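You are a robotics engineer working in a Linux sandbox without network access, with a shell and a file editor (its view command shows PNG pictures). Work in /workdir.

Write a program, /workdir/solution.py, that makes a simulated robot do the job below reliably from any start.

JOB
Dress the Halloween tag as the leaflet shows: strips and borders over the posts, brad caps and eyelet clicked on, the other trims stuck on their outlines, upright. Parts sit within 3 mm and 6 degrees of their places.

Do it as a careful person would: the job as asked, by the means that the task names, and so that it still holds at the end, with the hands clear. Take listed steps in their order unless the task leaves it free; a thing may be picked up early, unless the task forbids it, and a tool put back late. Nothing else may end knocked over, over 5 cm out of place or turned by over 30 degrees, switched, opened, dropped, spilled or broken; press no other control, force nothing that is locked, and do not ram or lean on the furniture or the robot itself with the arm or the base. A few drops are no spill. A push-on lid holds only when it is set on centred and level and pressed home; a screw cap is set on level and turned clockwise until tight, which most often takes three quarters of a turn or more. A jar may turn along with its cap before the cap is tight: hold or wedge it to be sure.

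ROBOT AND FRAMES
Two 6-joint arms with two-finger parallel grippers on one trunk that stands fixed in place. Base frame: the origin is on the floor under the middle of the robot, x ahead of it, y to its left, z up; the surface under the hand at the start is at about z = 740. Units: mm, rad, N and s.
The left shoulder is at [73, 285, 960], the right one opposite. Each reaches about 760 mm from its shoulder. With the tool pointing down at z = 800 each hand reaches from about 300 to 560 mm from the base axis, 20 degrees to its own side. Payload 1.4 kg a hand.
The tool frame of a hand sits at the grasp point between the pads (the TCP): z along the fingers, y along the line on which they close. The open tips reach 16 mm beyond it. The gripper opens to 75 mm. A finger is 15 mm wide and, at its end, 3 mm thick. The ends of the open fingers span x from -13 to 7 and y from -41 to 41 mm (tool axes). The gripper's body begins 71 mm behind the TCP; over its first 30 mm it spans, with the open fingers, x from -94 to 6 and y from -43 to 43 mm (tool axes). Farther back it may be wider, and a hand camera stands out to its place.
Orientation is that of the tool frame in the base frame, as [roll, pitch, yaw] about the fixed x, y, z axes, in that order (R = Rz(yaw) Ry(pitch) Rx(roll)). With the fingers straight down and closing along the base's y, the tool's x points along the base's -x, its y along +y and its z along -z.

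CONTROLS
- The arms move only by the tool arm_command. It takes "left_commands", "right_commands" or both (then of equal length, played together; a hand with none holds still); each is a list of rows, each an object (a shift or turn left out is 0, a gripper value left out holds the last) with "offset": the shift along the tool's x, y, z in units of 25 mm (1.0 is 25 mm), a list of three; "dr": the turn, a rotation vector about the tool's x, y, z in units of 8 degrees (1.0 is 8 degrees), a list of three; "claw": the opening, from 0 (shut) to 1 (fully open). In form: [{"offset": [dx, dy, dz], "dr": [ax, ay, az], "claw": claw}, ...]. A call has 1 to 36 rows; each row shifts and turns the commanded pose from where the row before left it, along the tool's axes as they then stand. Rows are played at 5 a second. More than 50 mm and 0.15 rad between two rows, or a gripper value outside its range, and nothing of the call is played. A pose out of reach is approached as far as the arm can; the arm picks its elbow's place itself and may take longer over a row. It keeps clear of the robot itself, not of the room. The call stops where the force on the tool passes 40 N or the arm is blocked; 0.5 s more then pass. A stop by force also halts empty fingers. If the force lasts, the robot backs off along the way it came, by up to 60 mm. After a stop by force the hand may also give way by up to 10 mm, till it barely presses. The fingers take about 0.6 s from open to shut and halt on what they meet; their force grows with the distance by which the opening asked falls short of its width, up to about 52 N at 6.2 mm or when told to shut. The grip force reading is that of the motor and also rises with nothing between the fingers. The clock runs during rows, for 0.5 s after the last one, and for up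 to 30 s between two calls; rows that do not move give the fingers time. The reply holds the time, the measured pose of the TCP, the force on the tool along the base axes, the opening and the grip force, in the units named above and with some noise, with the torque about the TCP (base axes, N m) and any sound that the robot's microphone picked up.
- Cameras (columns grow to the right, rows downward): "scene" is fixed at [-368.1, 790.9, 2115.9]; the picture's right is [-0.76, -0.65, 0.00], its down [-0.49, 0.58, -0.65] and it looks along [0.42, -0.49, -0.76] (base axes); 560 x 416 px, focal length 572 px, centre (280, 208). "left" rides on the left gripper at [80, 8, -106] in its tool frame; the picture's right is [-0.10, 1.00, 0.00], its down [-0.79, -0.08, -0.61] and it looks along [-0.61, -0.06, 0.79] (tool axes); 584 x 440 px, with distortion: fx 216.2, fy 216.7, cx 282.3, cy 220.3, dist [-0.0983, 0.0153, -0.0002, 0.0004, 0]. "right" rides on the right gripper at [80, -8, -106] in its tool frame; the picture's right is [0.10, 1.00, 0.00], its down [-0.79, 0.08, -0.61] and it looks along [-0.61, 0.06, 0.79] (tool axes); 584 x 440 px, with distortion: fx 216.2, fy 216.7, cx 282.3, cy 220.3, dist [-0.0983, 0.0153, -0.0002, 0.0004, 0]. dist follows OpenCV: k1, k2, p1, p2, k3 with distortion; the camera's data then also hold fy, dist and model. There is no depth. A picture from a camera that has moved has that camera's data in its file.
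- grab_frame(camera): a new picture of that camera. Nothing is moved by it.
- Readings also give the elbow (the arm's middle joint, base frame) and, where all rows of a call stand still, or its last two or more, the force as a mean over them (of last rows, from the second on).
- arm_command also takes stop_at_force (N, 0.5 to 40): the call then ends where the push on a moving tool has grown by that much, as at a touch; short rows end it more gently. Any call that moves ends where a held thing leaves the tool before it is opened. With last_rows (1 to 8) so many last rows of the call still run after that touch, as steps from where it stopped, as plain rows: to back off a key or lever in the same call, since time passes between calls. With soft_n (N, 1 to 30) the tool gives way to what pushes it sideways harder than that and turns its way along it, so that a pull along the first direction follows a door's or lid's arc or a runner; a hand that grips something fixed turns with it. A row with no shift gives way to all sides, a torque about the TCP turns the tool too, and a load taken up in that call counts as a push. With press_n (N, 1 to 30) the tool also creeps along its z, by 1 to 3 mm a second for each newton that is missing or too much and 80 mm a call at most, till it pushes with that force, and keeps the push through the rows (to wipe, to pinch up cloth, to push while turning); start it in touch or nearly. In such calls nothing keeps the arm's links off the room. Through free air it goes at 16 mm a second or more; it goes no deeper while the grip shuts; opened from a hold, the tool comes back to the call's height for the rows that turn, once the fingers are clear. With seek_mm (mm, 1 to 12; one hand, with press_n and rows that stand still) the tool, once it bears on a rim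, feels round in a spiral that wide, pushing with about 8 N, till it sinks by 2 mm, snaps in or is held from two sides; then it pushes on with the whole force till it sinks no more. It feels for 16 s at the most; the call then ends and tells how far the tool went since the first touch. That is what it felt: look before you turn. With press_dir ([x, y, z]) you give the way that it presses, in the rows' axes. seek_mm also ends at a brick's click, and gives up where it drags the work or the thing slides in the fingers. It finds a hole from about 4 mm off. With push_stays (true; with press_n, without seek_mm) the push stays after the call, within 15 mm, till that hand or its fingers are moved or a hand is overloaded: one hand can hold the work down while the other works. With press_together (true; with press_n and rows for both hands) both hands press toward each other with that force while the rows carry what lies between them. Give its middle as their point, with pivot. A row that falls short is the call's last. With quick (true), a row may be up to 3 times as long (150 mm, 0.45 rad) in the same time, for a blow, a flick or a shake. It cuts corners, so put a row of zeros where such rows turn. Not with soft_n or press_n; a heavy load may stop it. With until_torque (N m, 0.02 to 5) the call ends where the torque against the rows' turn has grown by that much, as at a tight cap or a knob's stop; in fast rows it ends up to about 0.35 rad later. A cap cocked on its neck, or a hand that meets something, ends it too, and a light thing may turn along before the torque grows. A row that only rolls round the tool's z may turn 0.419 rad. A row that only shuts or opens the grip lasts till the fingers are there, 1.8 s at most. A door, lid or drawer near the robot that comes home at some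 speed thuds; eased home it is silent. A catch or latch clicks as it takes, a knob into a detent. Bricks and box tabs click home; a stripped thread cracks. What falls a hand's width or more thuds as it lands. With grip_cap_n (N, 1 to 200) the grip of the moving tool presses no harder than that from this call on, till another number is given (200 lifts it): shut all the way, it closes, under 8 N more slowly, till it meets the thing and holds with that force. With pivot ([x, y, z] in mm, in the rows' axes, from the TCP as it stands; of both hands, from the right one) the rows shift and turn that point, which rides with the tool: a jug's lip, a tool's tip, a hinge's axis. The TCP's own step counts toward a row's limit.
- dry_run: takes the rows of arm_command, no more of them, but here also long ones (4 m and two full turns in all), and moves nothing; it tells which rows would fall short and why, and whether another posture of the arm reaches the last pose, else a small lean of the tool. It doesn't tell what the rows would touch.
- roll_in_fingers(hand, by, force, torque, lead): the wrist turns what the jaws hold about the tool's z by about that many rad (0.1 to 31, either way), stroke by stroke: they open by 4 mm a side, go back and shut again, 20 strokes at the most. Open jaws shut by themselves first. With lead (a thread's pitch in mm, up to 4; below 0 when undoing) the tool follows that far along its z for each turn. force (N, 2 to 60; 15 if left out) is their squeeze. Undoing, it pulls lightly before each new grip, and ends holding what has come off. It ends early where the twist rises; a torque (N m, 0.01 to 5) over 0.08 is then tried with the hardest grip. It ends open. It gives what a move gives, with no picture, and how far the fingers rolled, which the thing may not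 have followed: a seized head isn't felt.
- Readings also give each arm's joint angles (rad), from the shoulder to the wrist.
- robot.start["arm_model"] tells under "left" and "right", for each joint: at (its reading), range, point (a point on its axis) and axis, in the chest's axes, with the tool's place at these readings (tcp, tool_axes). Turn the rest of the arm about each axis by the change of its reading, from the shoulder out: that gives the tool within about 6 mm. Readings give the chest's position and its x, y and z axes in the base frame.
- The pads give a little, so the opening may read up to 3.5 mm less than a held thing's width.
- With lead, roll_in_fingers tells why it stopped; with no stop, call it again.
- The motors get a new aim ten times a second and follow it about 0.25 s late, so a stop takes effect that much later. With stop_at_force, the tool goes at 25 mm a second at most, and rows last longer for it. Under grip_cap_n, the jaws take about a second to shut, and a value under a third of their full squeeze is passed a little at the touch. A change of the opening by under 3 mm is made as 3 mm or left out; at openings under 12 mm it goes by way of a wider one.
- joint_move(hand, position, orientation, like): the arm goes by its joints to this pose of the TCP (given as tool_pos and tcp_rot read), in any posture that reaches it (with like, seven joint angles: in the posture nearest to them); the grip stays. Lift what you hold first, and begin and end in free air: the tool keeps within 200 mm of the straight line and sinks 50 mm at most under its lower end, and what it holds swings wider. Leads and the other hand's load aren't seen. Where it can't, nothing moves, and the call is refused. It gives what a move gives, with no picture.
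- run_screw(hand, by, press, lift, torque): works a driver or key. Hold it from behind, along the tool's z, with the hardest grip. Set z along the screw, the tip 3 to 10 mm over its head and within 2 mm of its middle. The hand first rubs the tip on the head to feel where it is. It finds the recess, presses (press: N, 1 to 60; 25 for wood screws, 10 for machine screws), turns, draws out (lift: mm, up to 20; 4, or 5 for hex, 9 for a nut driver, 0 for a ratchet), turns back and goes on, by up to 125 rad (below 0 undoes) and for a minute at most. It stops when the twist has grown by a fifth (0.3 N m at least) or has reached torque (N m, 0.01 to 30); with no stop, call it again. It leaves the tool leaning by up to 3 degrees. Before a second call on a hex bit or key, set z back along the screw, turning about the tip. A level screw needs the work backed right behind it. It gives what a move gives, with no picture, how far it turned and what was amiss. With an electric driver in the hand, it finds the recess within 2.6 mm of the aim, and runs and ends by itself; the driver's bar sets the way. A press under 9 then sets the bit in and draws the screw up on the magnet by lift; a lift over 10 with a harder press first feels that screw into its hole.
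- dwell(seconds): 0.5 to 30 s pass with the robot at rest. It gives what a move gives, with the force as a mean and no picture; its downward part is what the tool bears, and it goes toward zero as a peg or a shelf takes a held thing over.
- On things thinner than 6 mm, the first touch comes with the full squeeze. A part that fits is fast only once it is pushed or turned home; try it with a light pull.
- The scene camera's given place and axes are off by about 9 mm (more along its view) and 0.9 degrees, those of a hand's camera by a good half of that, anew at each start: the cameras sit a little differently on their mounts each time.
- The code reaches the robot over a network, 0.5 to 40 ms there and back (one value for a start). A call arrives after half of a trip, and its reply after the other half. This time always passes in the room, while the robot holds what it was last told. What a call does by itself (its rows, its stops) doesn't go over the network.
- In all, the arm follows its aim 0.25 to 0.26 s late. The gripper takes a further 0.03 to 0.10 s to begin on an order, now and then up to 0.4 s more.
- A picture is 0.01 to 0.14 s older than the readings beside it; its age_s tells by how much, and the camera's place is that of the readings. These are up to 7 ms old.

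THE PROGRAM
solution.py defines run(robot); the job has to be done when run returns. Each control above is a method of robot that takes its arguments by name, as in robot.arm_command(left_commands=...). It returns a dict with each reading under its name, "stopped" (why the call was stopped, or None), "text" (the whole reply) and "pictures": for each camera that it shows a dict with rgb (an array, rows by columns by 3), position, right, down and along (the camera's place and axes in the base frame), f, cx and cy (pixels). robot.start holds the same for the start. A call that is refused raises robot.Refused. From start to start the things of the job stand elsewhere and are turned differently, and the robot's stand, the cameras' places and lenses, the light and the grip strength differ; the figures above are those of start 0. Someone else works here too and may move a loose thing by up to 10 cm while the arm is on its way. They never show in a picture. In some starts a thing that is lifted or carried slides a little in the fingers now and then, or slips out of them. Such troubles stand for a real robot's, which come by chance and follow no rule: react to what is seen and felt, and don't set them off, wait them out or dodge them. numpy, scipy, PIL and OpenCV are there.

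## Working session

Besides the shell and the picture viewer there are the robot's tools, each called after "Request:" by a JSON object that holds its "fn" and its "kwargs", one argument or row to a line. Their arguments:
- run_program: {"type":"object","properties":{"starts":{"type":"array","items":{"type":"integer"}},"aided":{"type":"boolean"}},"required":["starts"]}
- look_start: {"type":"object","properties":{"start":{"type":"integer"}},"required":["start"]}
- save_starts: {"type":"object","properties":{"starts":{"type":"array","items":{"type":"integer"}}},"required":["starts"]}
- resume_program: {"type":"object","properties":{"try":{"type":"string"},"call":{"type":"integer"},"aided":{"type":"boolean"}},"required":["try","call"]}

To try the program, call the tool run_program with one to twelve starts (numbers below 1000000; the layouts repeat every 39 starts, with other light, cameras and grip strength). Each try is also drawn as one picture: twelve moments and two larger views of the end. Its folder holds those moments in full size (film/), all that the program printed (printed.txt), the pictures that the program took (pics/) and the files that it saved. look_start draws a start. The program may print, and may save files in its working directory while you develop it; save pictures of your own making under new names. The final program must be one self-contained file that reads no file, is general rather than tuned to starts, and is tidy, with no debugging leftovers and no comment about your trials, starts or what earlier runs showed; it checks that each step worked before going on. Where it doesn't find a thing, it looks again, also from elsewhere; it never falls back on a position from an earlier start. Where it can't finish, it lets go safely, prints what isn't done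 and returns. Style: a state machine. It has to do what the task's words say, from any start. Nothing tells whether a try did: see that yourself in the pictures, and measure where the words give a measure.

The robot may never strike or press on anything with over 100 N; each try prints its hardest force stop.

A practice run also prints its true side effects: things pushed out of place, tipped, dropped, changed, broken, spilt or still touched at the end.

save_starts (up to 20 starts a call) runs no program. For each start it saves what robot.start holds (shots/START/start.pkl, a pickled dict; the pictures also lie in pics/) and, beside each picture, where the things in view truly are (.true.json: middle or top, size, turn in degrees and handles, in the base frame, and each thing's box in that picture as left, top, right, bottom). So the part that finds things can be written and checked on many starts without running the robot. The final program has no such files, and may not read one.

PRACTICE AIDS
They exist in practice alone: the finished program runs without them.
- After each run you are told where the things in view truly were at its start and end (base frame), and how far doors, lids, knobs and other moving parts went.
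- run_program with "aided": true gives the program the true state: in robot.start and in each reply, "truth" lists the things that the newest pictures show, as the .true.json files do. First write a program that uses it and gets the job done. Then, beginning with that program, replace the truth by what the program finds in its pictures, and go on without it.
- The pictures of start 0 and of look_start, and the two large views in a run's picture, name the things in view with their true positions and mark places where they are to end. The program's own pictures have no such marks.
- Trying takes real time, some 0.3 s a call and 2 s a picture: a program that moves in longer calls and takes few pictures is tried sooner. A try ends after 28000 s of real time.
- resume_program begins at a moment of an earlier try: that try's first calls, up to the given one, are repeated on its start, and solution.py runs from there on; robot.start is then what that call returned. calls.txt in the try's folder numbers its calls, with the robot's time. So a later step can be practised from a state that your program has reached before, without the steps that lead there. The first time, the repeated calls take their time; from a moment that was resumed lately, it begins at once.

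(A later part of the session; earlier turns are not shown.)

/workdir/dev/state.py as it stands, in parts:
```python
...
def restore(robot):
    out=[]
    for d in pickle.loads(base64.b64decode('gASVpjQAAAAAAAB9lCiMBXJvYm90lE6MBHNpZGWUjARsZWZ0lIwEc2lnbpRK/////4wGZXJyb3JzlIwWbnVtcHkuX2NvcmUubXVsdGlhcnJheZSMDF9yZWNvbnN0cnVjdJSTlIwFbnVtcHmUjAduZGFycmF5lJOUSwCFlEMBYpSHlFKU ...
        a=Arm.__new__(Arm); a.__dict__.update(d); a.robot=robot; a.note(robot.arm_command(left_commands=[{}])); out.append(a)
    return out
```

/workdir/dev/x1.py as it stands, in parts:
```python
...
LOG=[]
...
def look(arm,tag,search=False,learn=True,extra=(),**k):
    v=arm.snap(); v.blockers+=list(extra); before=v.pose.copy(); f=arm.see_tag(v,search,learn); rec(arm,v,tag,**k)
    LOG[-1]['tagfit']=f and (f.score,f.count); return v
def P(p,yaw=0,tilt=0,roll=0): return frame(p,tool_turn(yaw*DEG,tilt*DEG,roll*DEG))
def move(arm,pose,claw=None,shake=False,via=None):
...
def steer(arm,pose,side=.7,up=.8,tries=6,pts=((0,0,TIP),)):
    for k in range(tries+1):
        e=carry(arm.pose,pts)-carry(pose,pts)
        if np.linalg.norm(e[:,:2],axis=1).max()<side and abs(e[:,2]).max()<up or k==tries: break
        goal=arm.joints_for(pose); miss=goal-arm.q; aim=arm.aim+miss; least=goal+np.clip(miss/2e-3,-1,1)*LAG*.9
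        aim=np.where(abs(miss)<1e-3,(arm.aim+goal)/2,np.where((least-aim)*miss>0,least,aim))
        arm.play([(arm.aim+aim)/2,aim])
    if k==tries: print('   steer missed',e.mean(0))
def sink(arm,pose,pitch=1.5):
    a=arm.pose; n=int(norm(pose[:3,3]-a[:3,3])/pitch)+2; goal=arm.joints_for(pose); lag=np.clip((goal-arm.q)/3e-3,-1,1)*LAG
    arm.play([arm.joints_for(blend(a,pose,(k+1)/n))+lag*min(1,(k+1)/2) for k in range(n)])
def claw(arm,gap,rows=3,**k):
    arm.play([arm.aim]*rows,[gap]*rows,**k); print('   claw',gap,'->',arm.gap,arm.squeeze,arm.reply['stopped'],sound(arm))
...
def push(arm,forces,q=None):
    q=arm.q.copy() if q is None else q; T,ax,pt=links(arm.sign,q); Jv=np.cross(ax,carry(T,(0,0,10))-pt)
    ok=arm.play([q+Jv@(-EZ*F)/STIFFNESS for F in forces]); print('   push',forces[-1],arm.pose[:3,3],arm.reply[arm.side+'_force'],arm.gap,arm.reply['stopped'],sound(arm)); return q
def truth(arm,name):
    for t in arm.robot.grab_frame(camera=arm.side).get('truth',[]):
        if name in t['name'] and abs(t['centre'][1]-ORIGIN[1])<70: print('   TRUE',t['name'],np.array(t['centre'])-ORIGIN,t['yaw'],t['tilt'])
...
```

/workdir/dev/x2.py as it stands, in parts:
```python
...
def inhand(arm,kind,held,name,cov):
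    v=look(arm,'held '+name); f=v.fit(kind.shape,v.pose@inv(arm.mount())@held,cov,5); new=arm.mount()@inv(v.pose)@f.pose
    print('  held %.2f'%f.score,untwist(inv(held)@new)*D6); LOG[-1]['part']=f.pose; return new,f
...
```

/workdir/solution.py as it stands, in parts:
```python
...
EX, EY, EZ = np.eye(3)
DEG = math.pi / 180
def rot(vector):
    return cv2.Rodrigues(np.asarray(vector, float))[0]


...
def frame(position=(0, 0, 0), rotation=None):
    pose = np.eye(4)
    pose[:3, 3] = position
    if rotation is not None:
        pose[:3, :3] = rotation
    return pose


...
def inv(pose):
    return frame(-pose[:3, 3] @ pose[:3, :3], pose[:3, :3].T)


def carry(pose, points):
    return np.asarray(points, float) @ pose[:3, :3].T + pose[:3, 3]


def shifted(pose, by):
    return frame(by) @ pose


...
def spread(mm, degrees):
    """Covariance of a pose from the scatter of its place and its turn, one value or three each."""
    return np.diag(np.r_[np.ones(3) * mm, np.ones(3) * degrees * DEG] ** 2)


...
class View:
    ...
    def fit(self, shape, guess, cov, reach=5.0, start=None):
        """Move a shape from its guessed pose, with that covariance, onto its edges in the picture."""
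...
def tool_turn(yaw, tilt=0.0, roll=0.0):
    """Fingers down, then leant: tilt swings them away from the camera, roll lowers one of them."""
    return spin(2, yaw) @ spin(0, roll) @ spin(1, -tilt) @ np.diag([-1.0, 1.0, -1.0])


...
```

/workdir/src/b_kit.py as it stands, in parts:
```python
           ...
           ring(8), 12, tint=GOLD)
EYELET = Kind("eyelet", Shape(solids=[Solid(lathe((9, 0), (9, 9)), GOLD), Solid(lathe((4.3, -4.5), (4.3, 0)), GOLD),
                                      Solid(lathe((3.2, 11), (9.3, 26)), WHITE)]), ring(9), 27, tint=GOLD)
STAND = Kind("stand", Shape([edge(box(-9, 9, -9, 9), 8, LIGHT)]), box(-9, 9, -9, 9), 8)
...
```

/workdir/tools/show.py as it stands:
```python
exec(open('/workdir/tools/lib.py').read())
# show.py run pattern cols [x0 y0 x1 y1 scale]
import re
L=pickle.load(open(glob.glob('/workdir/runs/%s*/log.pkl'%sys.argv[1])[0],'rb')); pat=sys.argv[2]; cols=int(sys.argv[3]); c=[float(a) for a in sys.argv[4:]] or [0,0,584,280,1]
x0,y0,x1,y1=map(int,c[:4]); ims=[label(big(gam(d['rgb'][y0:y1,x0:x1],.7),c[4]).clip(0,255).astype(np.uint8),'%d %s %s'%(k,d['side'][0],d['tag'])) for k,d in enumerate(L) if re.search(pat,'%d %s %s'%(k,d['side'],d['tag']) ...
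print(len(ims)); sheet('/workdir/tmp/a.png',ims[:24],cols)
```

View /workdir/tmp/a.png

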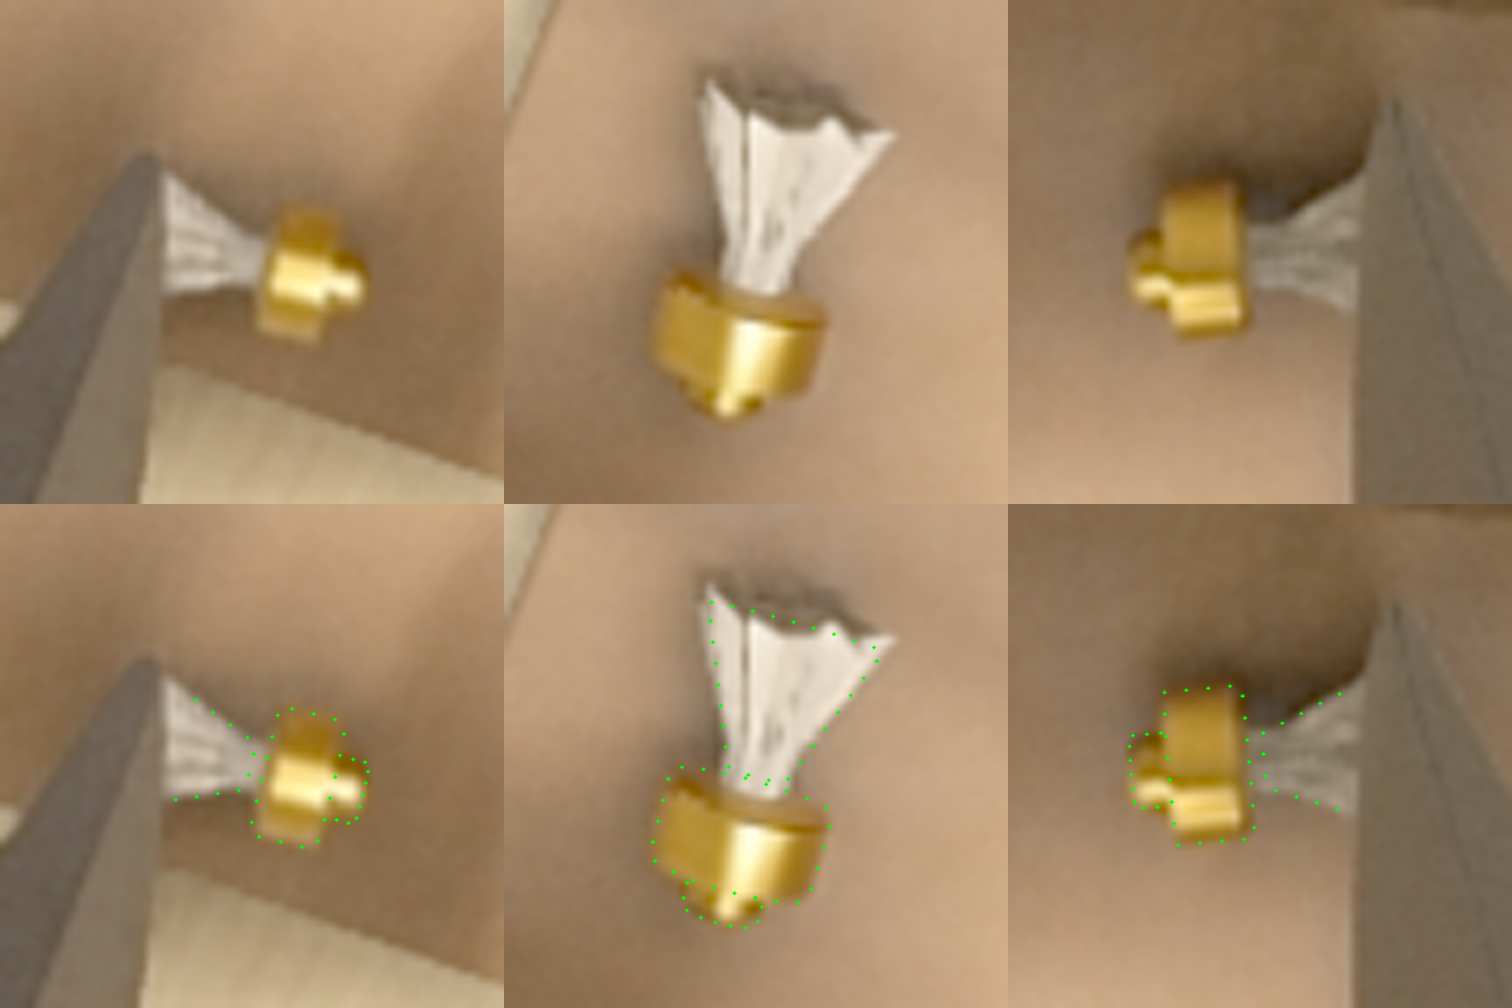

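```bash
cd /workdir && sed -i 's/Solid(lathe((9, 0), (9, 9)), GOLD), Solid(lathe((4.3, -4.5), (4.3, 0)), GOLD)/Solid(lathe((9, 0), (9, 8)), GOLD), Solid(lathe((3.3, -4.5), (4.3, -3.3), (4.3, 0)), GOLD)/; s/(3.2, 11), (9.3, 26)/(3.2, 11), (10, 26)/' src/b_kit.py && cat > dev/e8.py <<'E'
def lying(p,az):
    R=rot(EZ*az*DEG)@rot(EY*90*DEG); return frame(np.array(p)-R@(0,0,4),R)
def refit(arm,pose,tag,cov=spread((.7,3,3),(10,2,1))):
    v=look(arm,tag); f=v.fit(EYELET.shape,pose,cov,8); print('  eyelet %.2f'%f.score,carry(f.pose,(0,0,4)),f.pose[:3,2]); LOG[-1]['part']=f.pose; return f.pose
def at(p,yaw,tilt,c):
    R=tool_turn(yaw*DEG,tilt*DEG); return frame(np.array(p)-R@c,R)
def run(robot):
    L,R=restore(robot)
    try:
        pose=lying((-126,-299.5,4),-170)
        move(R,shifted(at((-126,-299.5,4),10,0,(0,0,10)),EZ*25),claw=34,shake=True,via=70); pose=refit(R,pose,'over eyelet')
        c=carry(pose,(0,0,4)); az=math.degrees(math.atan2(pose[1,2],pose[0,2])); G=at((*c[:2],4),az+180,0,(0,0,10))
        sink(R,G,2.5); steer(R,G,1,1); pose=refit(R,pose,'at eyelet'); claw(R,0,5,grip_cap_n=15); held=inv(R.pose)@pose; held[1,3]=0
        move(R,shifted(R.pose,EZ*30)); goal=lying((-130,-300,4),85); goal=at((-130,-300,4.5),-95,0,(0,0,10))
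        move(R,shifted(goal,EZ*20),shake=True); sink(R,goal,2); claw(R,34); pose=R.pose@held; move(R,shifted(R.pose,EZ*30)); pose=refit(R,pose,'laid eyelet')
        c=carry(pose,(0,0,4)); az=math.degrees(math.atan2(pose[1,2],pose[0,2])); G=at((*c[:2],4),az,-33,(3.5,0,13))
        move(R,shifted(G,EZ*25),shake=True,via=70); pose=refit(R,pose,'over eyelet')
        c=carry(pose,(0,0,4)); az=math.degrees(math.atan2(pose[1,2],pose[0,2])); G=at((*c[:2],4),az,-33,(3.5,0,13))
        sink(R,G,2.5); steer(R,G,.8,.8); pose=refit(R,pose,'at eyelet'); claw(R,0,5,grip_cap_n=20); held=inv(R.pose)@pose; held[1,3]=0
        move(R,shifted(R.pose,EZ*40)); held,f=inhand(R,EYELET,held,'eyelet',spread(1.5,4))
        up=held[:3,2]; print('up in tool',up,'origin',held[:3,3]); c=held[:3,3]
        move(R,at((-20,-150,70),45,10,c)); hover=at((104,0,7),40,49,c)
        move(R,shifted(hover,EZ*18),shake=True); held,f=inhand(R,EYELET,held,'eyelet',spread(.5,2)); c=carry(held,(0,0,-4)); hover=at((104,0,2.5),40,49,c)
        sink(R,hover); steer(R,hover,.8,1); look(R,'hover eyelet'); steer(R,hover,.7,1); print('lean',(R.pose@held)[:3,2])
        sink(R,shifted(hover,EZ*-6.5),1); print('down',(R.pose@held)[:3,3],R.reply['right_force'],R.reply['right_ft_torque']); look(R,'down eyelet',learn=False); truth(R,'eyelet')
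        q=R.q.copy()
        for F in (4,8,12,16,20,25):
            push(R,[F,F],q)
            if 'snap' in R.reply['text']: break
        look(R,'pressed eyelet',learn=False); truth(R,'eyelet'); push(R,[F/2,0],q); claw(R,34); move(R,shifted(R.pose,(-15,-12,35))); look(R,'after eyelet'); truth(R,'eyelet')
        move(R,P((90,-10,50),30,10),shake=True); look(R,'after eyelet')
        move(R,P((90,-10,50),90,10),shake=True); look(R,'after eyelet')
    finally:
        pickle.dump(LOG,open('log.pkl','wb'))
E
cat src/*.py dev/x1.py dev/x2.py dev/state.py dev/e8.py > solution.py
```

```text
(no output)
```

Request:
{"fn": "resume_program", "kwargs": {
  "try": "runs/015_start0",
  "call": 399,
  "aided": true
}}

```text
start 0: the program crashed; ended at 586 s after 13 calls; force stops 0; side effects: none; picture: runs/019_start0/film.png
truly, at the start (base frame, mm): glitter strip middle [390.0, 90.0, 757.0], turned -90.0 degrees; glitter strip middle [390.0, -120.0, 757.0], turned -90.0 degrees; pumpkin border middle [490.0, 215.0, 757.0], turned -90.0 degrees; bone border middle [425.0, 215.0, 757.0], turned -90.0 degrees; cat picture middle [350.0, 215.0, 759.0], turned -90.0 degrees; poison label middle [485.0, -205.0, 760.0], turned -90.0 degrees; venom label middle [485.0, -285.0, 760.0], turned -90.0 degrees; paper rosette middle [383.0, -196.0, 755.0], turned -39.0 degrees; paper rosette middle [352.0, -312.0, 755.0], turned -60.0 degrees; paper rosette middle [395.0, -284.0, 755.0], turned -72.0 degrees; chipboard bat middle [266.0, 215.0, 760.0], turned -90.0 degrees; brad cap middle [284.0, -222.0, 754.0], turned 178.0 degrees; brad cap middle [287.0, -164.0, 754.0], turned 36.0 degrees; brad cap middle [333.0, -174.0, 754.0], turned 35.0 degrees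; brad cap middle [313.0, -414.0, 746.0], turned 134.0 degrees; tufted eyelet middle [256.0, -314.0, 757.0], turned -168.0 degrees
truly, at the end (base frame, mm): glitter strip middle [377.0, 34.0, 754.0], turned -90.0 degrees; glitter strip middle [378.0, -65.0, 754.0], turned -90.0 degrees; pumpkin border middle [290.0, -16.0, 757.0], turned -90.0 degrees; bone border middle [472.0, -16.0, 757.0], turned -97.0 degrees; cat picture middle [424.0, -15.0, 755.0], turned -90.0 degrees; poison label middle [372.0, 5.0, 756.0], turned -90.0 degrees; venom label middle [370.0, -37.0, 756.0], turned -90.0 degrees; paper rosette middle [332.0, 13.0, 760.0], turned -44.0 degrees; paper rosette middle [352.0, -312.0, 755.0], turned -60.0 degrees; paper rosette middle [395.0, -284.0, 755.0], turned -72.0 degrees; chipboard bat middle [437.0, -21.0, 761.0], turned -87.0 degrees; brad cap middle [290.0, -66.0, 765.0], turned -152.0 degrees; brad cap middle [290.0, 34.0, 765.0], turned 58.0 degrees; brad cap middle [466.0, -65.0, 766.0], turned 45.0 degrees; tufted eyelet middle [261.0, -309.0, 757.0], turned 170.0 degrees; tag project board middle [375.0, -15.0, 748.0], turned -90.0 degrees
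  eyelet 0.42 [-126.45 -300.58    3.85] [-0.98 -0.19 -0.05]
  eyelet 0.52 [-125.   -300.53    3.38] [-0.98 -0.19 -0.12]
   claw 0 -> 16.9 15.2 None []
   claw 34 -> 33.8 0.0 None []
  eyelet 0.80 [-130.38 -300.51    3.09] [ 0.07  0.99 -0.13]
Traceback (most recent call last):
  File "solution.py", line 879, in run
    move(R,shifted(G,EZ*25),shake=True,via=70); pose=refit(R,pose,'over eyelet')
    ~~~~^^^^^^^^^^^^^^^^^^^^^^^^^^^^^^^^^^^^^^
  File "solution.py", line 764, in move
    if any(q is None or (q<JOINT_LOW).any() or (q>JOINT_HIGH).any() for q in aims): raise RuntimeError('no ik %s'%pose[:3,3])
                                                                                    ^^^^^^^^^^^^^^^^^^^^^^^^^^^^^^^^^^^^^^^^^
RuntimeError: no ik [-129.7  -290.52   38.  ]
```

```bash
cd /workdir && cat runs/019_start0/printed.txt | cut -c1-250; python3 tools/show.py 019 eyelet 6 210 110 370 260 1.9
```

```text
  eyelet 0.42 [-126.45 -300.58    3.85] [-0.98 -0.19 -0.05]
  eyelet 0.52 [-125.   -300.53    3.38] [-0.98 -0.19 -0.12]
   claw 0 -> 16.9 15.2 None []
   claw 34 -> 33.8 0.0 None []
  eyelet 0.80 [-130.38 -300.51    3.09] [ 0.07  0.99 -0.13]
Traceback (most recent call last):
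  File "solution.py", line 879, in run
    move(R,shifted(G,EZ*25),shake=True,via=70); pose=refit(R,pose,'over eyelet')
    ~~~~^^^^^^^^^^^^^^^^^^^^^^^^^^^^^^^^^^^^^^
  File "solution.py", line 764, in move
    if any(q is None or (q<JOINT_LOW).any() or (q>JOINT_HIGH).any() for q in aims): raise RuntimeError('no ik %s'%pose[:3,3])
                                                                                    ^^^^^^^^^^^^^^^^^^^^^^^^^^^^^^^^^^^^^^^^^
RuntimeError: no ik [-129.7  -290.52   38.  ]
3
```

View /workdir/tmp/a.png

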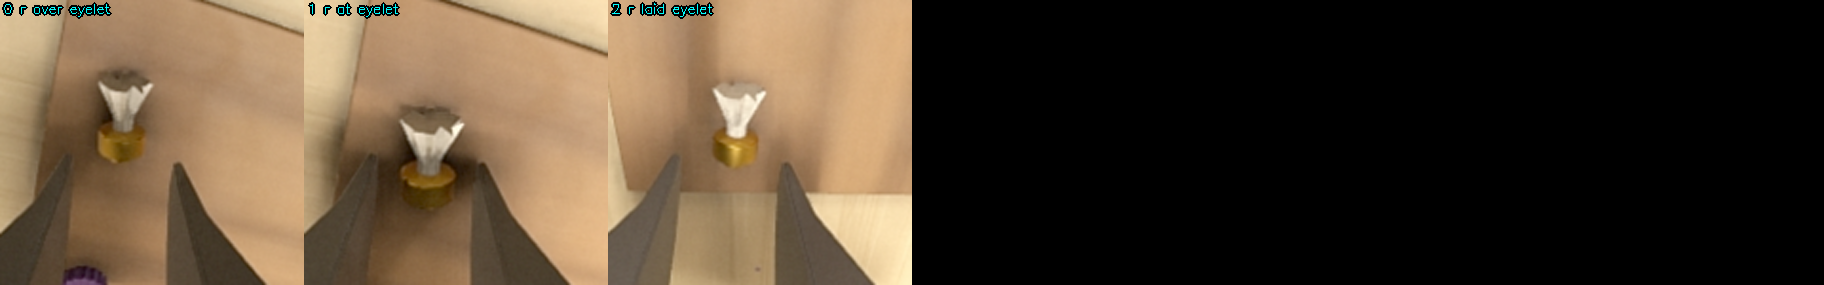

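```bash
cd /workdir && sed -i 's/^        move(R,shifted(G,EZ\*25),shake=True,via=70); pose=refit/        move(R,P((-110,-280,70),0,0)); move(R,shifted(G,EZ*25),shake=True,via=70); pose=refit/' dev/e8.py && cat src/*.py dev/x1.py dev/x2.py dev/state.py dev/e8.py > solution.py
```

```text
(no output)
```

Request:
{"fn": "resume_program", "kwargs": {
  "try": "runs/015_start0",
  "call": 399,
  "aided": true
}}

```text
start 0: the program ran to its end; ended at 643 s after 50 calls; force stops 0; side effects: none; picture: runs/020_start0/film.png
truly, at the start (base frame, mm): glitter strip middle [390.0, 90.0, 757.0], turned -90.0 degrees; glitter strip middle [390.0, -120.0, 757.0], turned -90.0 degrees; pumpkin border middle [490.0, 215.0, 757.0], turned -90.0 degrees; bone border middle [425.0, 215.0, 757.0], turned -90.0 degrees; cat picture middle [350.0, 215.0, 759.0], turned -90.0 degrees; poison label middle [485.0, -205.0, 760.0], turned -90.0 degrees; venom label middle [485.0, -285.0, 760.0], turned -90.0 degrees; paper rosette middle [383.0, -196.0, 755.0], turned -39.0 degrees; paper rosette middle [352.0, -312.0, 755.0], turned -60.0 degrees; paper rosette middle [395.0, -284.0, 755.0], turned -72.0 degrees; chipboard bat middle [266.0, 215.0, 760.0], turned -90.0 degrees; brad cap middle [284.0, -222.0, 754.0], turned 178.0 degrees; brad cap middle [287.0, -164.0, 754.0], turned 36.0 degrees; brad cap middle [333.0, -174.0, 754.0], turned 35.0 degrees; brad cap middle [313.0, -414.0, 746.0], turned 134.0 degrees; tufted eyelet middle [256.0, -314.0, 757.0], turned -168.0 degrees
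truly, at the end (base frame, mm): glitter strip middle [377.0, 34.0, 754.0], turned -90.0 degrees; glitter strip middle [377.0, -65.0, 754.0], turned -90.0 degrees; pumpkin border middle [290.0, -15.0, 757.0], turned -90.0 degrees; bone border middle [471.0, -16.0, 757.0], turned -97.0 degrees; cat picture middle [424.0, -15.0, 755.0], turned -90.0 degrees; poison label middle [372.0, 4.0, 756.0], turned -90.0 degrees; venom label middle [370.0, -36.0, 756.0], turned -90.0 degrees; paper rosette middle [331.0, 13.0, 760.0], turned -44.0 degrees; paper rosette middle [352.0, -312.0, 755.0], turned -60.0 degrees; paper rosette middle [395.0, -284.0, 755.0], turned -72.0 degrees; chipboard bat middle [436.0, -21.0, 761.0], turned -87.0 degrees; brad cap middle [290.0, -65.0, 765.0], turned -152.0 degrees; brad cap middle [290.0, 35.0, 765.0], turned 58.0 degrees; brad cap middle [465.0, -65.0, 766.0], turned 48.0 degrees; tufted eyelet middle [494.0, -15.0, 764.0], turned -157.0 degrees; jumbo tag middle [390.0, -15.0, 756.0], turned -90.0 degrees
  eyelet 0.42 [-126.45 -300.58    3.85] [-0.98 -0.19 -0.05]
  eyelet 0.48 [-125.71 -300.24    3.72] [-0.97 -0.21 -0.09]
   claw 0 -> 16.9 14.4 None []
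   claw 34 -> 33.8 0.0 None []
  eyelet 0.77 [-130.79 -300.47    3.57] [ 0.07  0.99 -0.11]
  eyelet 0.78 [-130.92 -300.68    3.42] [ 0.05  1.   -0.07]
  eyelet 0.73 [-131.25 -300.15    3.07] [ 0.03  1.   -0.07]
   claw 0 -> 16.6 19.7 None []
  held 0.64 [-0.97 -0.08  0.1  -1.02 -2.9   0.04]
up in tool [-0.84  0.03 -0.54] origin [ 6.66 -0.1  14.53]
  held 0.51 [-0.05  0.02 -0.2   1.17  1.03 -0.  ]
lean [0.12 0.12 0.99]
down [104.06   0.6    3.08] [-2.3, -0.5, 2.9] [-0.04, 0.0, -0.01]
   TRUE tufted eyelet [106.   1.  15.] -157.0 10
   push 4 [97.87 -4.68 16.61] [0.9, 1.1, 2.4] 16.6 None []
   push 8 [97.18 -5.69 15.82] [1.5, 0.6, 6.2] 16.6 None []
   push 12 [100.7   -3.38  19.09] [-0.7, 0.3, -0.8] 16.6 stopped in row 2 (right hand): the arm was blocked; the commanded pose is now the measured one ['stopped in row 2 (right hand): the arm was blocked; the commanded pose is now the measured one']
   push 16 [102.52  -1.3   20.55] [1.1, 0.4, 0.0] 16.6 stopped in row 5 (right hand): the arm was blocked; the commanded pose is now the measured one ['stopped in row 5 (right hand): the arm was blocked; the commanded pose is now the measured one']
   push 20 [98.97 -3.83 16.55] [-1.2, -1.0, 1.9] 16.6 stopped in row 6 (right hand): the arm was blocked; the commanded pose is now the measured one ['stopped in row 6 (right hand): the arm was blocked; the commanded pose is now the measured one']
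   push 25 [98.09 -3.93 15.02] [-0.6, -0.4, 0.4] 16.6 stopped in row 7 (right hand): the arm was blocked (hand on something outside); the commanded pose is now the measured one ['heard: snap', 'stopped in row 7 (right hand): the arm was blocked (hand on something outside); the commanded pose is now the measured one']
   TRUE tufted eyelet [104.   0.  11.] -157.0 0
   push 0 [98.5  -5.99 14.57] [1.2, 1.2, -1.9] 16.6 None []
   claw 34 -> 33.4 0.1 None []
   TRUE tufted eyelet [104.   0.  11.] -157.0 0
```

```bash
cd /workdir && cat runs/020_start0/printed.txt | cut -c1-250 | tail -n +6; python3 tools/show.py 020 '^([3-9]|1.) .*eyelet' 5 200 100 380 270 1.9
```

```text
  eyelet 0.78 [-130.92 -300.68    3.42] [ 0.05  1.   -0.07]
  eyelet 0.73 [-131.25 -300.15    3.07] [ 0.03  1.   -0.07]
   claw 0 -> 16.6 19.7 None []
  held 0.64 [-0.97 -0.08  0.1  -1.02 -2.9   0.04]
up in tool [-0.84  0.03 -0.54] origin [ 6.66 -0.1  14.53]
  held 0.51 [-0.05  0.02 -0.2   1.17  1.03 -0.  ]
lean [0.12 0.12 0.99]
down [104.06   0.6    3.08] [-2.3, -0.5, 2.9] [-0.04, 0.0, -0.01]
   TRUE tufted eyelet [106.   1.  15.] -157.0 10
   push 4 [97.87 -4.68 16.61] [0.9, 1.1, 2.4] 16.6 None []
   push 8 [97.18 -5.69 15.82] [1.5, 0.6, 6.2] 16.6 None []
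   push 12 [100.7   -3.38  19.09] [-0.7, 0.3, -0.8] 16.6 stopped in row 2 (right hand): the arm was blocked; the commanded pose is now the measured one ['stopped in row 2 (right hand): the arm was blocked; the commanded pose is now the measured one']
   push 16 [102.52  -1.3   20.55] [1.1, 0.4, 0.0] 16.6 stopped in row 5 (right hand): the arm was blocked; the commanded pose is now the measured one ['stopped in row 5 (right hand): the arm was blocked; the commanded pose is now the measured one']
   push 20 [98.97 -3.83 16.55] [-1.2, -1.0, 1.9] 16.6 stopped in row 6 (right hand): the arm was blocked; the commanded pose is now the measured one ['stopped in row 6 (right hand): the arm was blocked; the commanded pose is now the measured one']
   push 25 [98.09 -3.93 15.02] [-0.6, -0.4, 0.4] 16.6 stopped in row 7 (right hand): the arm was blocked (hand on something outside); the commanded pose is now the measured one ['heard: snap', 'stopped in row 7 (right hand): the arm was blocked (hand
   TRUE tufted eyelet [104.   0.  11.] -157.0 0
   push 0 [98.5  -5.99 14.57] [1.2, 1.2, -1.9] 16.6 None []
   claw 34 -> 33.4 0.1 None []
   TRUE tufted eyelet [104.   0.  11.] -157.0 0
10
```

View /workdir/tmp/a.png

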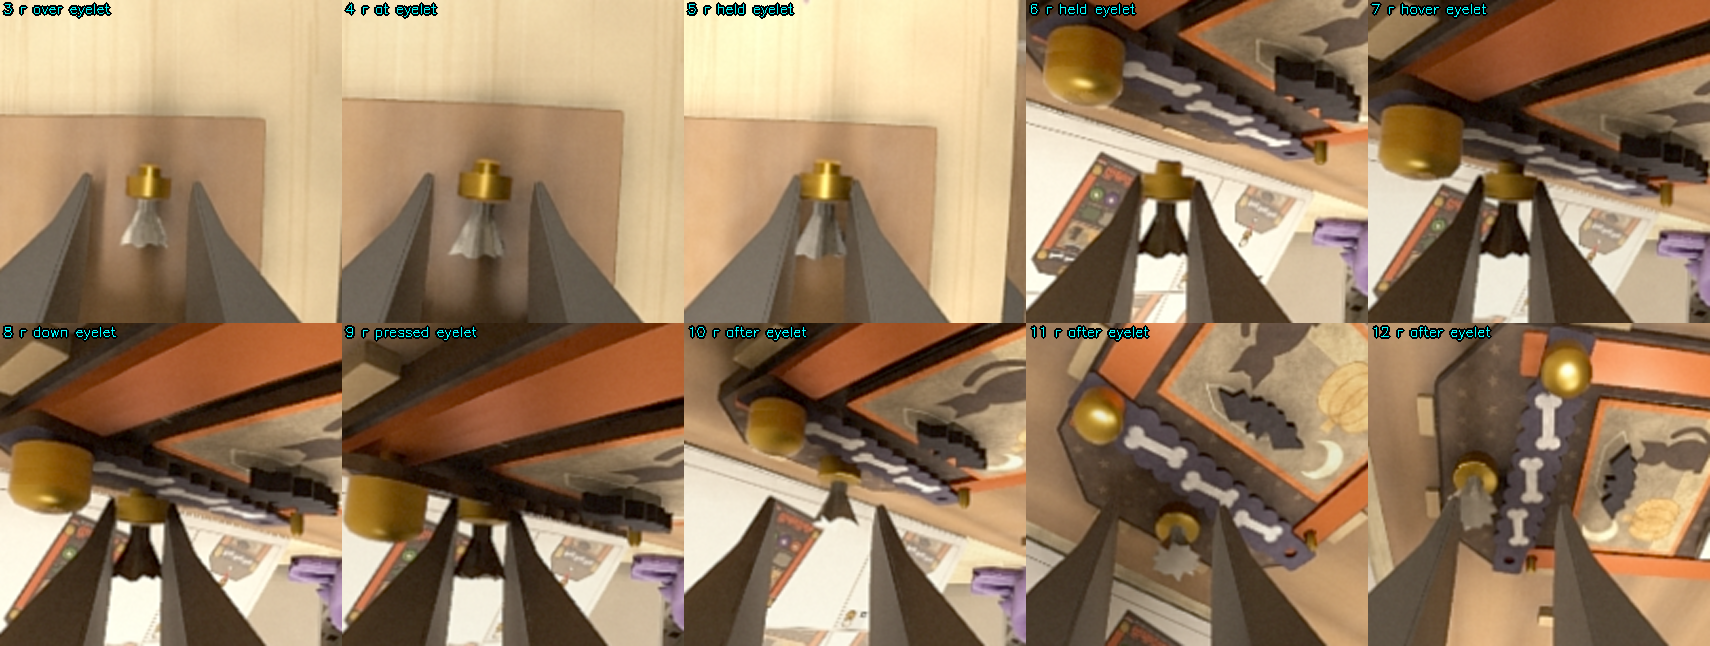

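```bash
cd /workdir && ls -la . src dev tools runs && wc -l src/*.py dev/*.py && cat src/a_geometry.py
```

```text
.:
total 104
drwxr-xr-x 10 agent agent  4096 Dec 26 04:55 .
drwxr-xr-x 22 root  root   4096 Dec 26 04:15 ..
drwxr-xr-x  2 agent agent  4096 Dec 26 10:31 dev
drwxr-xr-x  2 agent agent  4096 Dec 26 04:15 pics
drwxr-xr-x 25 agent agent  4096 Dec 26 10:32 runs
drwxr-xr-x 41 agent agent  4096 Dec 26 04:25 shots
-rw-r--r--  1 agent agent 64398 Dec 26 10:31 solution.py
drwxr-xr-x  2 agent agent  4096 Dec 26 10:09 src
drwxr-xr-x  3 agent agent  4096 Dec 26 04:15 start0
drwxr-xr-x  2 agent agent  4096 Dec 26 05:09 tmp
drwxr-xr-x  2 agent agent  4096 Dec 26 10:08 tools

dev:
total 76
drwxr-xr-x  2 agent agent  4096 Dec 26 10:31 .
drwxr-xr-x 10 agent agent  4096 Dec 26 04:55 ..
-rw-r--r--  1 agent agent  1176 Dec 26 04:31 e2.py
-rw-r--r--  1 agent agent  1837 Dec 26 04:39 e3.py
-rw-r--r--  1 agent agent   958 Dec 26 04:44 e4.py
-rw-r--r--  1 agent agent  1806 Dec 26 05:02 e5.py
-rw-r--r--  1 agent agent   850 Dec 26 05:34 e6.py
-rw-r--r--  1 agent agent  4662 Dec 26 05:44 e7.py
-rw-r--r--  1 agent agent  2821 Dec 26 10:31 e8.py
-rw-r--r--  1 agent agent 18224 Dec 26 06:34 state.py
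-rw-r--r--  1 agent agent  3717 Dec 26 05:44 x1.py
-rw-r--r--  1 agent agent  4171 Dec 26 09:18 x2.py
-rw-r--r--  1 agent agent  2763 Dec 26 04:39 xlib.py

runs:
total 100
drwxr-xr-x 25 agent agent 4096 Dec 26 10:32 .
drwxr-xr-x 10 agent agent 4096 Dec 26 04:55 ..
drwxr-xr-x  3 agent agent 4096 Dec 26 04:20 002_start1
drwxr-xr-x  4 agent agent 4096 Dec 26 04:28 004_start0
drwxr-xr-x  4 agent agent 4096 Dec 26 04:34 005_start0
drwxr-xr-x  4 agent agent 4096 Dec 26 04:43 006_start0
drwxr-xr-x  4 agent agent 4096 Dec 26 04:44 007_start0
drwxr-xr-x  4 agent agent 4096 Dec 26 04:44 007_start1
drwxr-xr-x  4 agent agent 4096 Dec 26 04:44 007_start39
drwxr-xr-x  4 agent agent 4096 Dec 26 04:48 008_start0
drwxr-xr-x  4 agent agent 4096 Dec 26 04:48 008_start1
drwxr-xr-x  4 agent agent 4096 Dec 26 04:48 008_start39
drwxr-xr-x  4 agent agent 4096 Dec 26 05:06 009_start0
drwxr-xr-x  4 agent agent 4096 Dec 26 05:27 010_start0
drwxr-xr-x  4 agent agent 4096 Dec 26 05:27 010_start1
drwxr-xr-x  4 agent agent 4096 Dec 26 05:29 011_start0
drwxr-xr-x  4 agent agent 4096 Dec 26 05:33 012_start0
drwxr-xr-x  4 agent agent 4096 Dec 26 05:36 013_start0
drwxr-xr-x  4 agent agent 4096 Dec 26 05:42 014_start0
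drwxr-xr-x  4 agent agent 4096 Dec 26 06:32 015_start0
drwxr-xr-x  4 agent agent 4096 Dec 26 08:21 016_start0
drwxr-xr-x  4 agent agent 4096 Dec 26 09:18 017_start0
drwxr-xr-x  4 agent agent 4096 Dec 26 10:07 018_start0
drwxr-xr-x  4 agent agent 4096 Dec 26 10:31 019_start0
drwxr-xr-x  4 agent agent 4096 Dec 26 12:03 020_start0

src:
total 52
drwxr-xr-x  2 agent agent  4096 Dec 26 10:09 .
drwxr-xr-x 10 agent agent  4096 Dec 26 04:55 ..
-rw-r--r--  1 agent agent  4371 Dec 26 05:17 a_geometry.py
-rw-r--r--  1 agent agent  9684 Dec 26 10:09 b_kit.py
-rw-r--r--  1 agent agent 11417 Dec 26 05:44 c_vision.py
-rw-r--r--  1 agent agent  9993 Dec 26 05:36 d_arm.py

tools:
total 116
drwxr-xr-x  2 agent agent 4096 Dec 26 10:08 .
drwxr-xr-x 10 agent agent 4096 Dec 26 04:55 ..
-rw-r--r--  1 agent agent 1418 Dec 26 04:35 ba.py
-rw-r--r--  1 agent agent 3892 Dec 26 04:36 ba2.py
-rw-r--r--  1 agent agent 1201 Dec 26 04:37 ba3.py
-rw-r--r--  1 agent agent 1697 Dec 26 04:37 ba4.py
-rw-r--r--  1 agent agent  603 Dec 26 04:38 ba5.py
-rw-r--r--  1 agent agent  216 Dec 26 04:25 crop.py
-rw-r--r--  1 agent agent 3813 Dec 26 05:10 fing.py
-rw-r--r--  1 agent agent  488 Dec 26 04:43 fr.py
-rw-r--r--  1 agent agent  388 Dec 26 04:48 fr2.py
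-rw-r--r--  1 agent agent  726 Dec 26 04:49 fr3.py
-rw-r--r--  1 agent agent 2390 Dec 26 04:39 kfit.py
-rw-r--r--  1 agent agent 2167 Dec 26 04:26 kin.py
-rw-r--r--  1 agent agent 3034 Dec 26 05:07 lib.py
-rw-r--r--  1 agent agent  736 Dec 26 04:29 mont.py
-rw-r--r--  1 agent agent 1340 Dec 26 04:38 mos.py
-rw-r--r--  1 agent agent  964 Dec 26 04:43 plt.py
-rw-r--r--  1 agent agent  557 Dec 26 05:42 show.py
-rw-r--r--  1 agent agent  583 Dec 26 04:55 t1.py
-rw-r--r--  1 agent agent  921 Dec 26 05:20 t2.py
-rw-r--r--  1 agent agent  650 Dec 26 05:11 t3.py
-rw-r--r--  1 agent agent  964 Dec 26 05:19 t4.py
-rw-r--r--  1 agent agent 1053 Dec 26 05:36 t5.py
-rw-r--r--  1 agent agent 1258 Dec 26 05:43 t6.py
-rw-r--r--  1 agent agent 1375 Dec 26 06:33 t7.py
-rw-r--r--  1 agent agent  718 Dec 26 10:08 t8.py
-rw-r--r--  1 agent agent  457 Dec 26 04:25 tab.py
-rw-r--r--  1 agent agent 1842 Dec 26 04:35 vis.py
  153 src/a_geometry.py
  182 src/b_kit.py
  203 src/c_vision.py
  205 src/d_arm.py
   27 dev/e2.py
   32 dev/e3.py
   23 dev/e4.py
   31 dev/e5.py
   15 dev/e6.py
   68 dev/e7.py
   34 dev/e8.py
    7 dev/state.py
   56 dev/x1.py
   56 dev/x2.py
   55 dev/xlib.py
 1147 total
"""Dress the Halloween tag with two arms and their hand cameras.

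All work is done in the tag's frame: the origin is the middle of its top face, x points
to the eyelet end, z up.  The tag's print tells each hand where it truly is; the kit's
parts are known by their shapes and prints and are looked for in the pictures.
Lengths are in mm, angles in rad unless a name says degrees, poses are 4 x 4 matrices.
"""
import functools
import itertools
import math
from dataclasses import dataclass, field

import cv2
import numpy as np
from scipy.spatial import ConvexHull
from scipy.spatial.transform import Rotation

cv2.setNumThreads(1)

# ---------------------------------------------------------------- geometry

EX, EY, EZ = np.eye(3)
DEG = math.pi / 180


def rot(vector):
    return cv2.Rodrigues(np.asarray(vector, float))[0]


def rotvec(matrix):
    return Rotation.from_matrix(matrix[:3, :3]).as_rotvec()


def frame(position=(0, 0, 0), rotation=None):
    pose = np.eye(4)
    pose[:3, 3] = position
    if rotation is not None:
        pose[:3, :3] = rotation
    return pose


def flat(x, y, z, yaw=0.0):
    return frame((x, y, z), rot(EZ * yaw))


def inv(pose):
    return frame(-pose[:3, 3] @ pose[:3, :3], pose[:3, :3].T)


def carry(pose, points):
    return np.asarray(points, float) @ pose[:3, :3].T + pose[:3, 3]


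def shifted(pose, by):
    return frame(by) @ pose


def twist(six):
    return frame(six[:3], rot(six[3:]))


def untwist(pose):
    return np.r_[pose[:3, 3], rotvec(pose)]


def blend(a, b, share):
    turn = rot(rotvec(b[:3, :3] @ a[:3, :3].T) * share)
    return frame(a[:3, 3] + (b[:3, 3] - a[:3, 3]) * share, turn @ a[:3, :3])


def unit(vector):
    vector = np.asarray(vector, float)
    return vector / (np.linalg.norm(vector, axis=-1, keepdims=True) + 1e-12)


def norm(vector):
    return float(np.linalg.norm(vector))


def angle_between(a, b):
    return math.acos(np.clip(unit(a) @ unit(b), -1, 1))


def yaw_of(pose):
    return math.atan2(pose[1, 0], pose[0, 0])


def spread(mm, degrees):
    """Covariance of a pose from the scatter of its place and its turn, one value or three each."""
    return np.diag(np.r_[np.ones(3) * mm, np.ones(3) * degrees * DEG] ** 2)


def ring(radius, count=24, centre=(0, 0)):
    angle = np.arange(count) * 2 * math.pi / count
    return np.c_[np.cos(angle), np.sin(angle)] * radius + centre


def box(x0, x1, y0, y1):
    return np.array([[x0, y0], [x1, y0], [x1, y1], [x0, y1]], float)


def mirrored(*numbers):
    """A closed outline from its half with y >= 0."""
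    half = pairs(*numbers)
    return np.r_[half, [p * (1, -1) for p in half[::-1] if p[1] != 0]]


def union(*outlines):
    """The outline of several that overlap."""
    canvas = np.zeros((1400, 1400), np.uint8)
    for outline in outlines:
        cv2.fillPoly(canvas, [np.round(np.asarray(outline) * 10 + 700).astype(np.int32)], 1)
    contour = max(cv2.findContours(canvas, cv2.RETR_EXTERNAL, cv2.CHAIN_APPROX_NONE)[0], key=len)
    return (cv2.approxPolyDP(contour, 1.5, True)[:, 0] - 700) / 10


def pairs(*numbers):
    return np.reshape(numbers, (-1, 2)).astype(float)


def at_height(outline, z):
    return np.c_[outline, np.full(len(outline), float(z))]


def prism(outline, z0, z1):
    return np.r_[at_height(outline, z0), at_height(outline, z1)]


def lathe(*profile):
    return np.concatenate([at_height(ring(radius, 32), z) for radius, z in profile])


class Solid:
    """A convex body."""

    def __init__(self, corners, tint=None):
        hull = ConvexHull(corners)
        self.corners = np.asarray(corners, float)[hull.vertices]
        self.planes = np.unique(hull.equations.round(5), axis=0)
        self.tint = tint

    def depth(self, points):
        """Distance outside the body (a lower bound near edges); negative inside."""
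        return (points @ self.planes[:, :3].T + self.planes[:, 3]).max(-1)

    def hides(self, eye, points, margin=0.0):
        """Which of the points lie behind this body, grown by the margin, seen from the eye."""
        start = self.planes[:, :3] @ eye + self.planes[:, 3] - margin
        slope = (points - eye) @ self.planes[:, :3].T
        cross = -start / np.where(abs(slope) < 1e-9, 1e-9, slope)
        enter = np.where(slope < 0, cross, 0).max(1)
        leave = np.where(slope >= 0, cross, 1).min(1)
        return (enter < leave) & (enter < 1)
```

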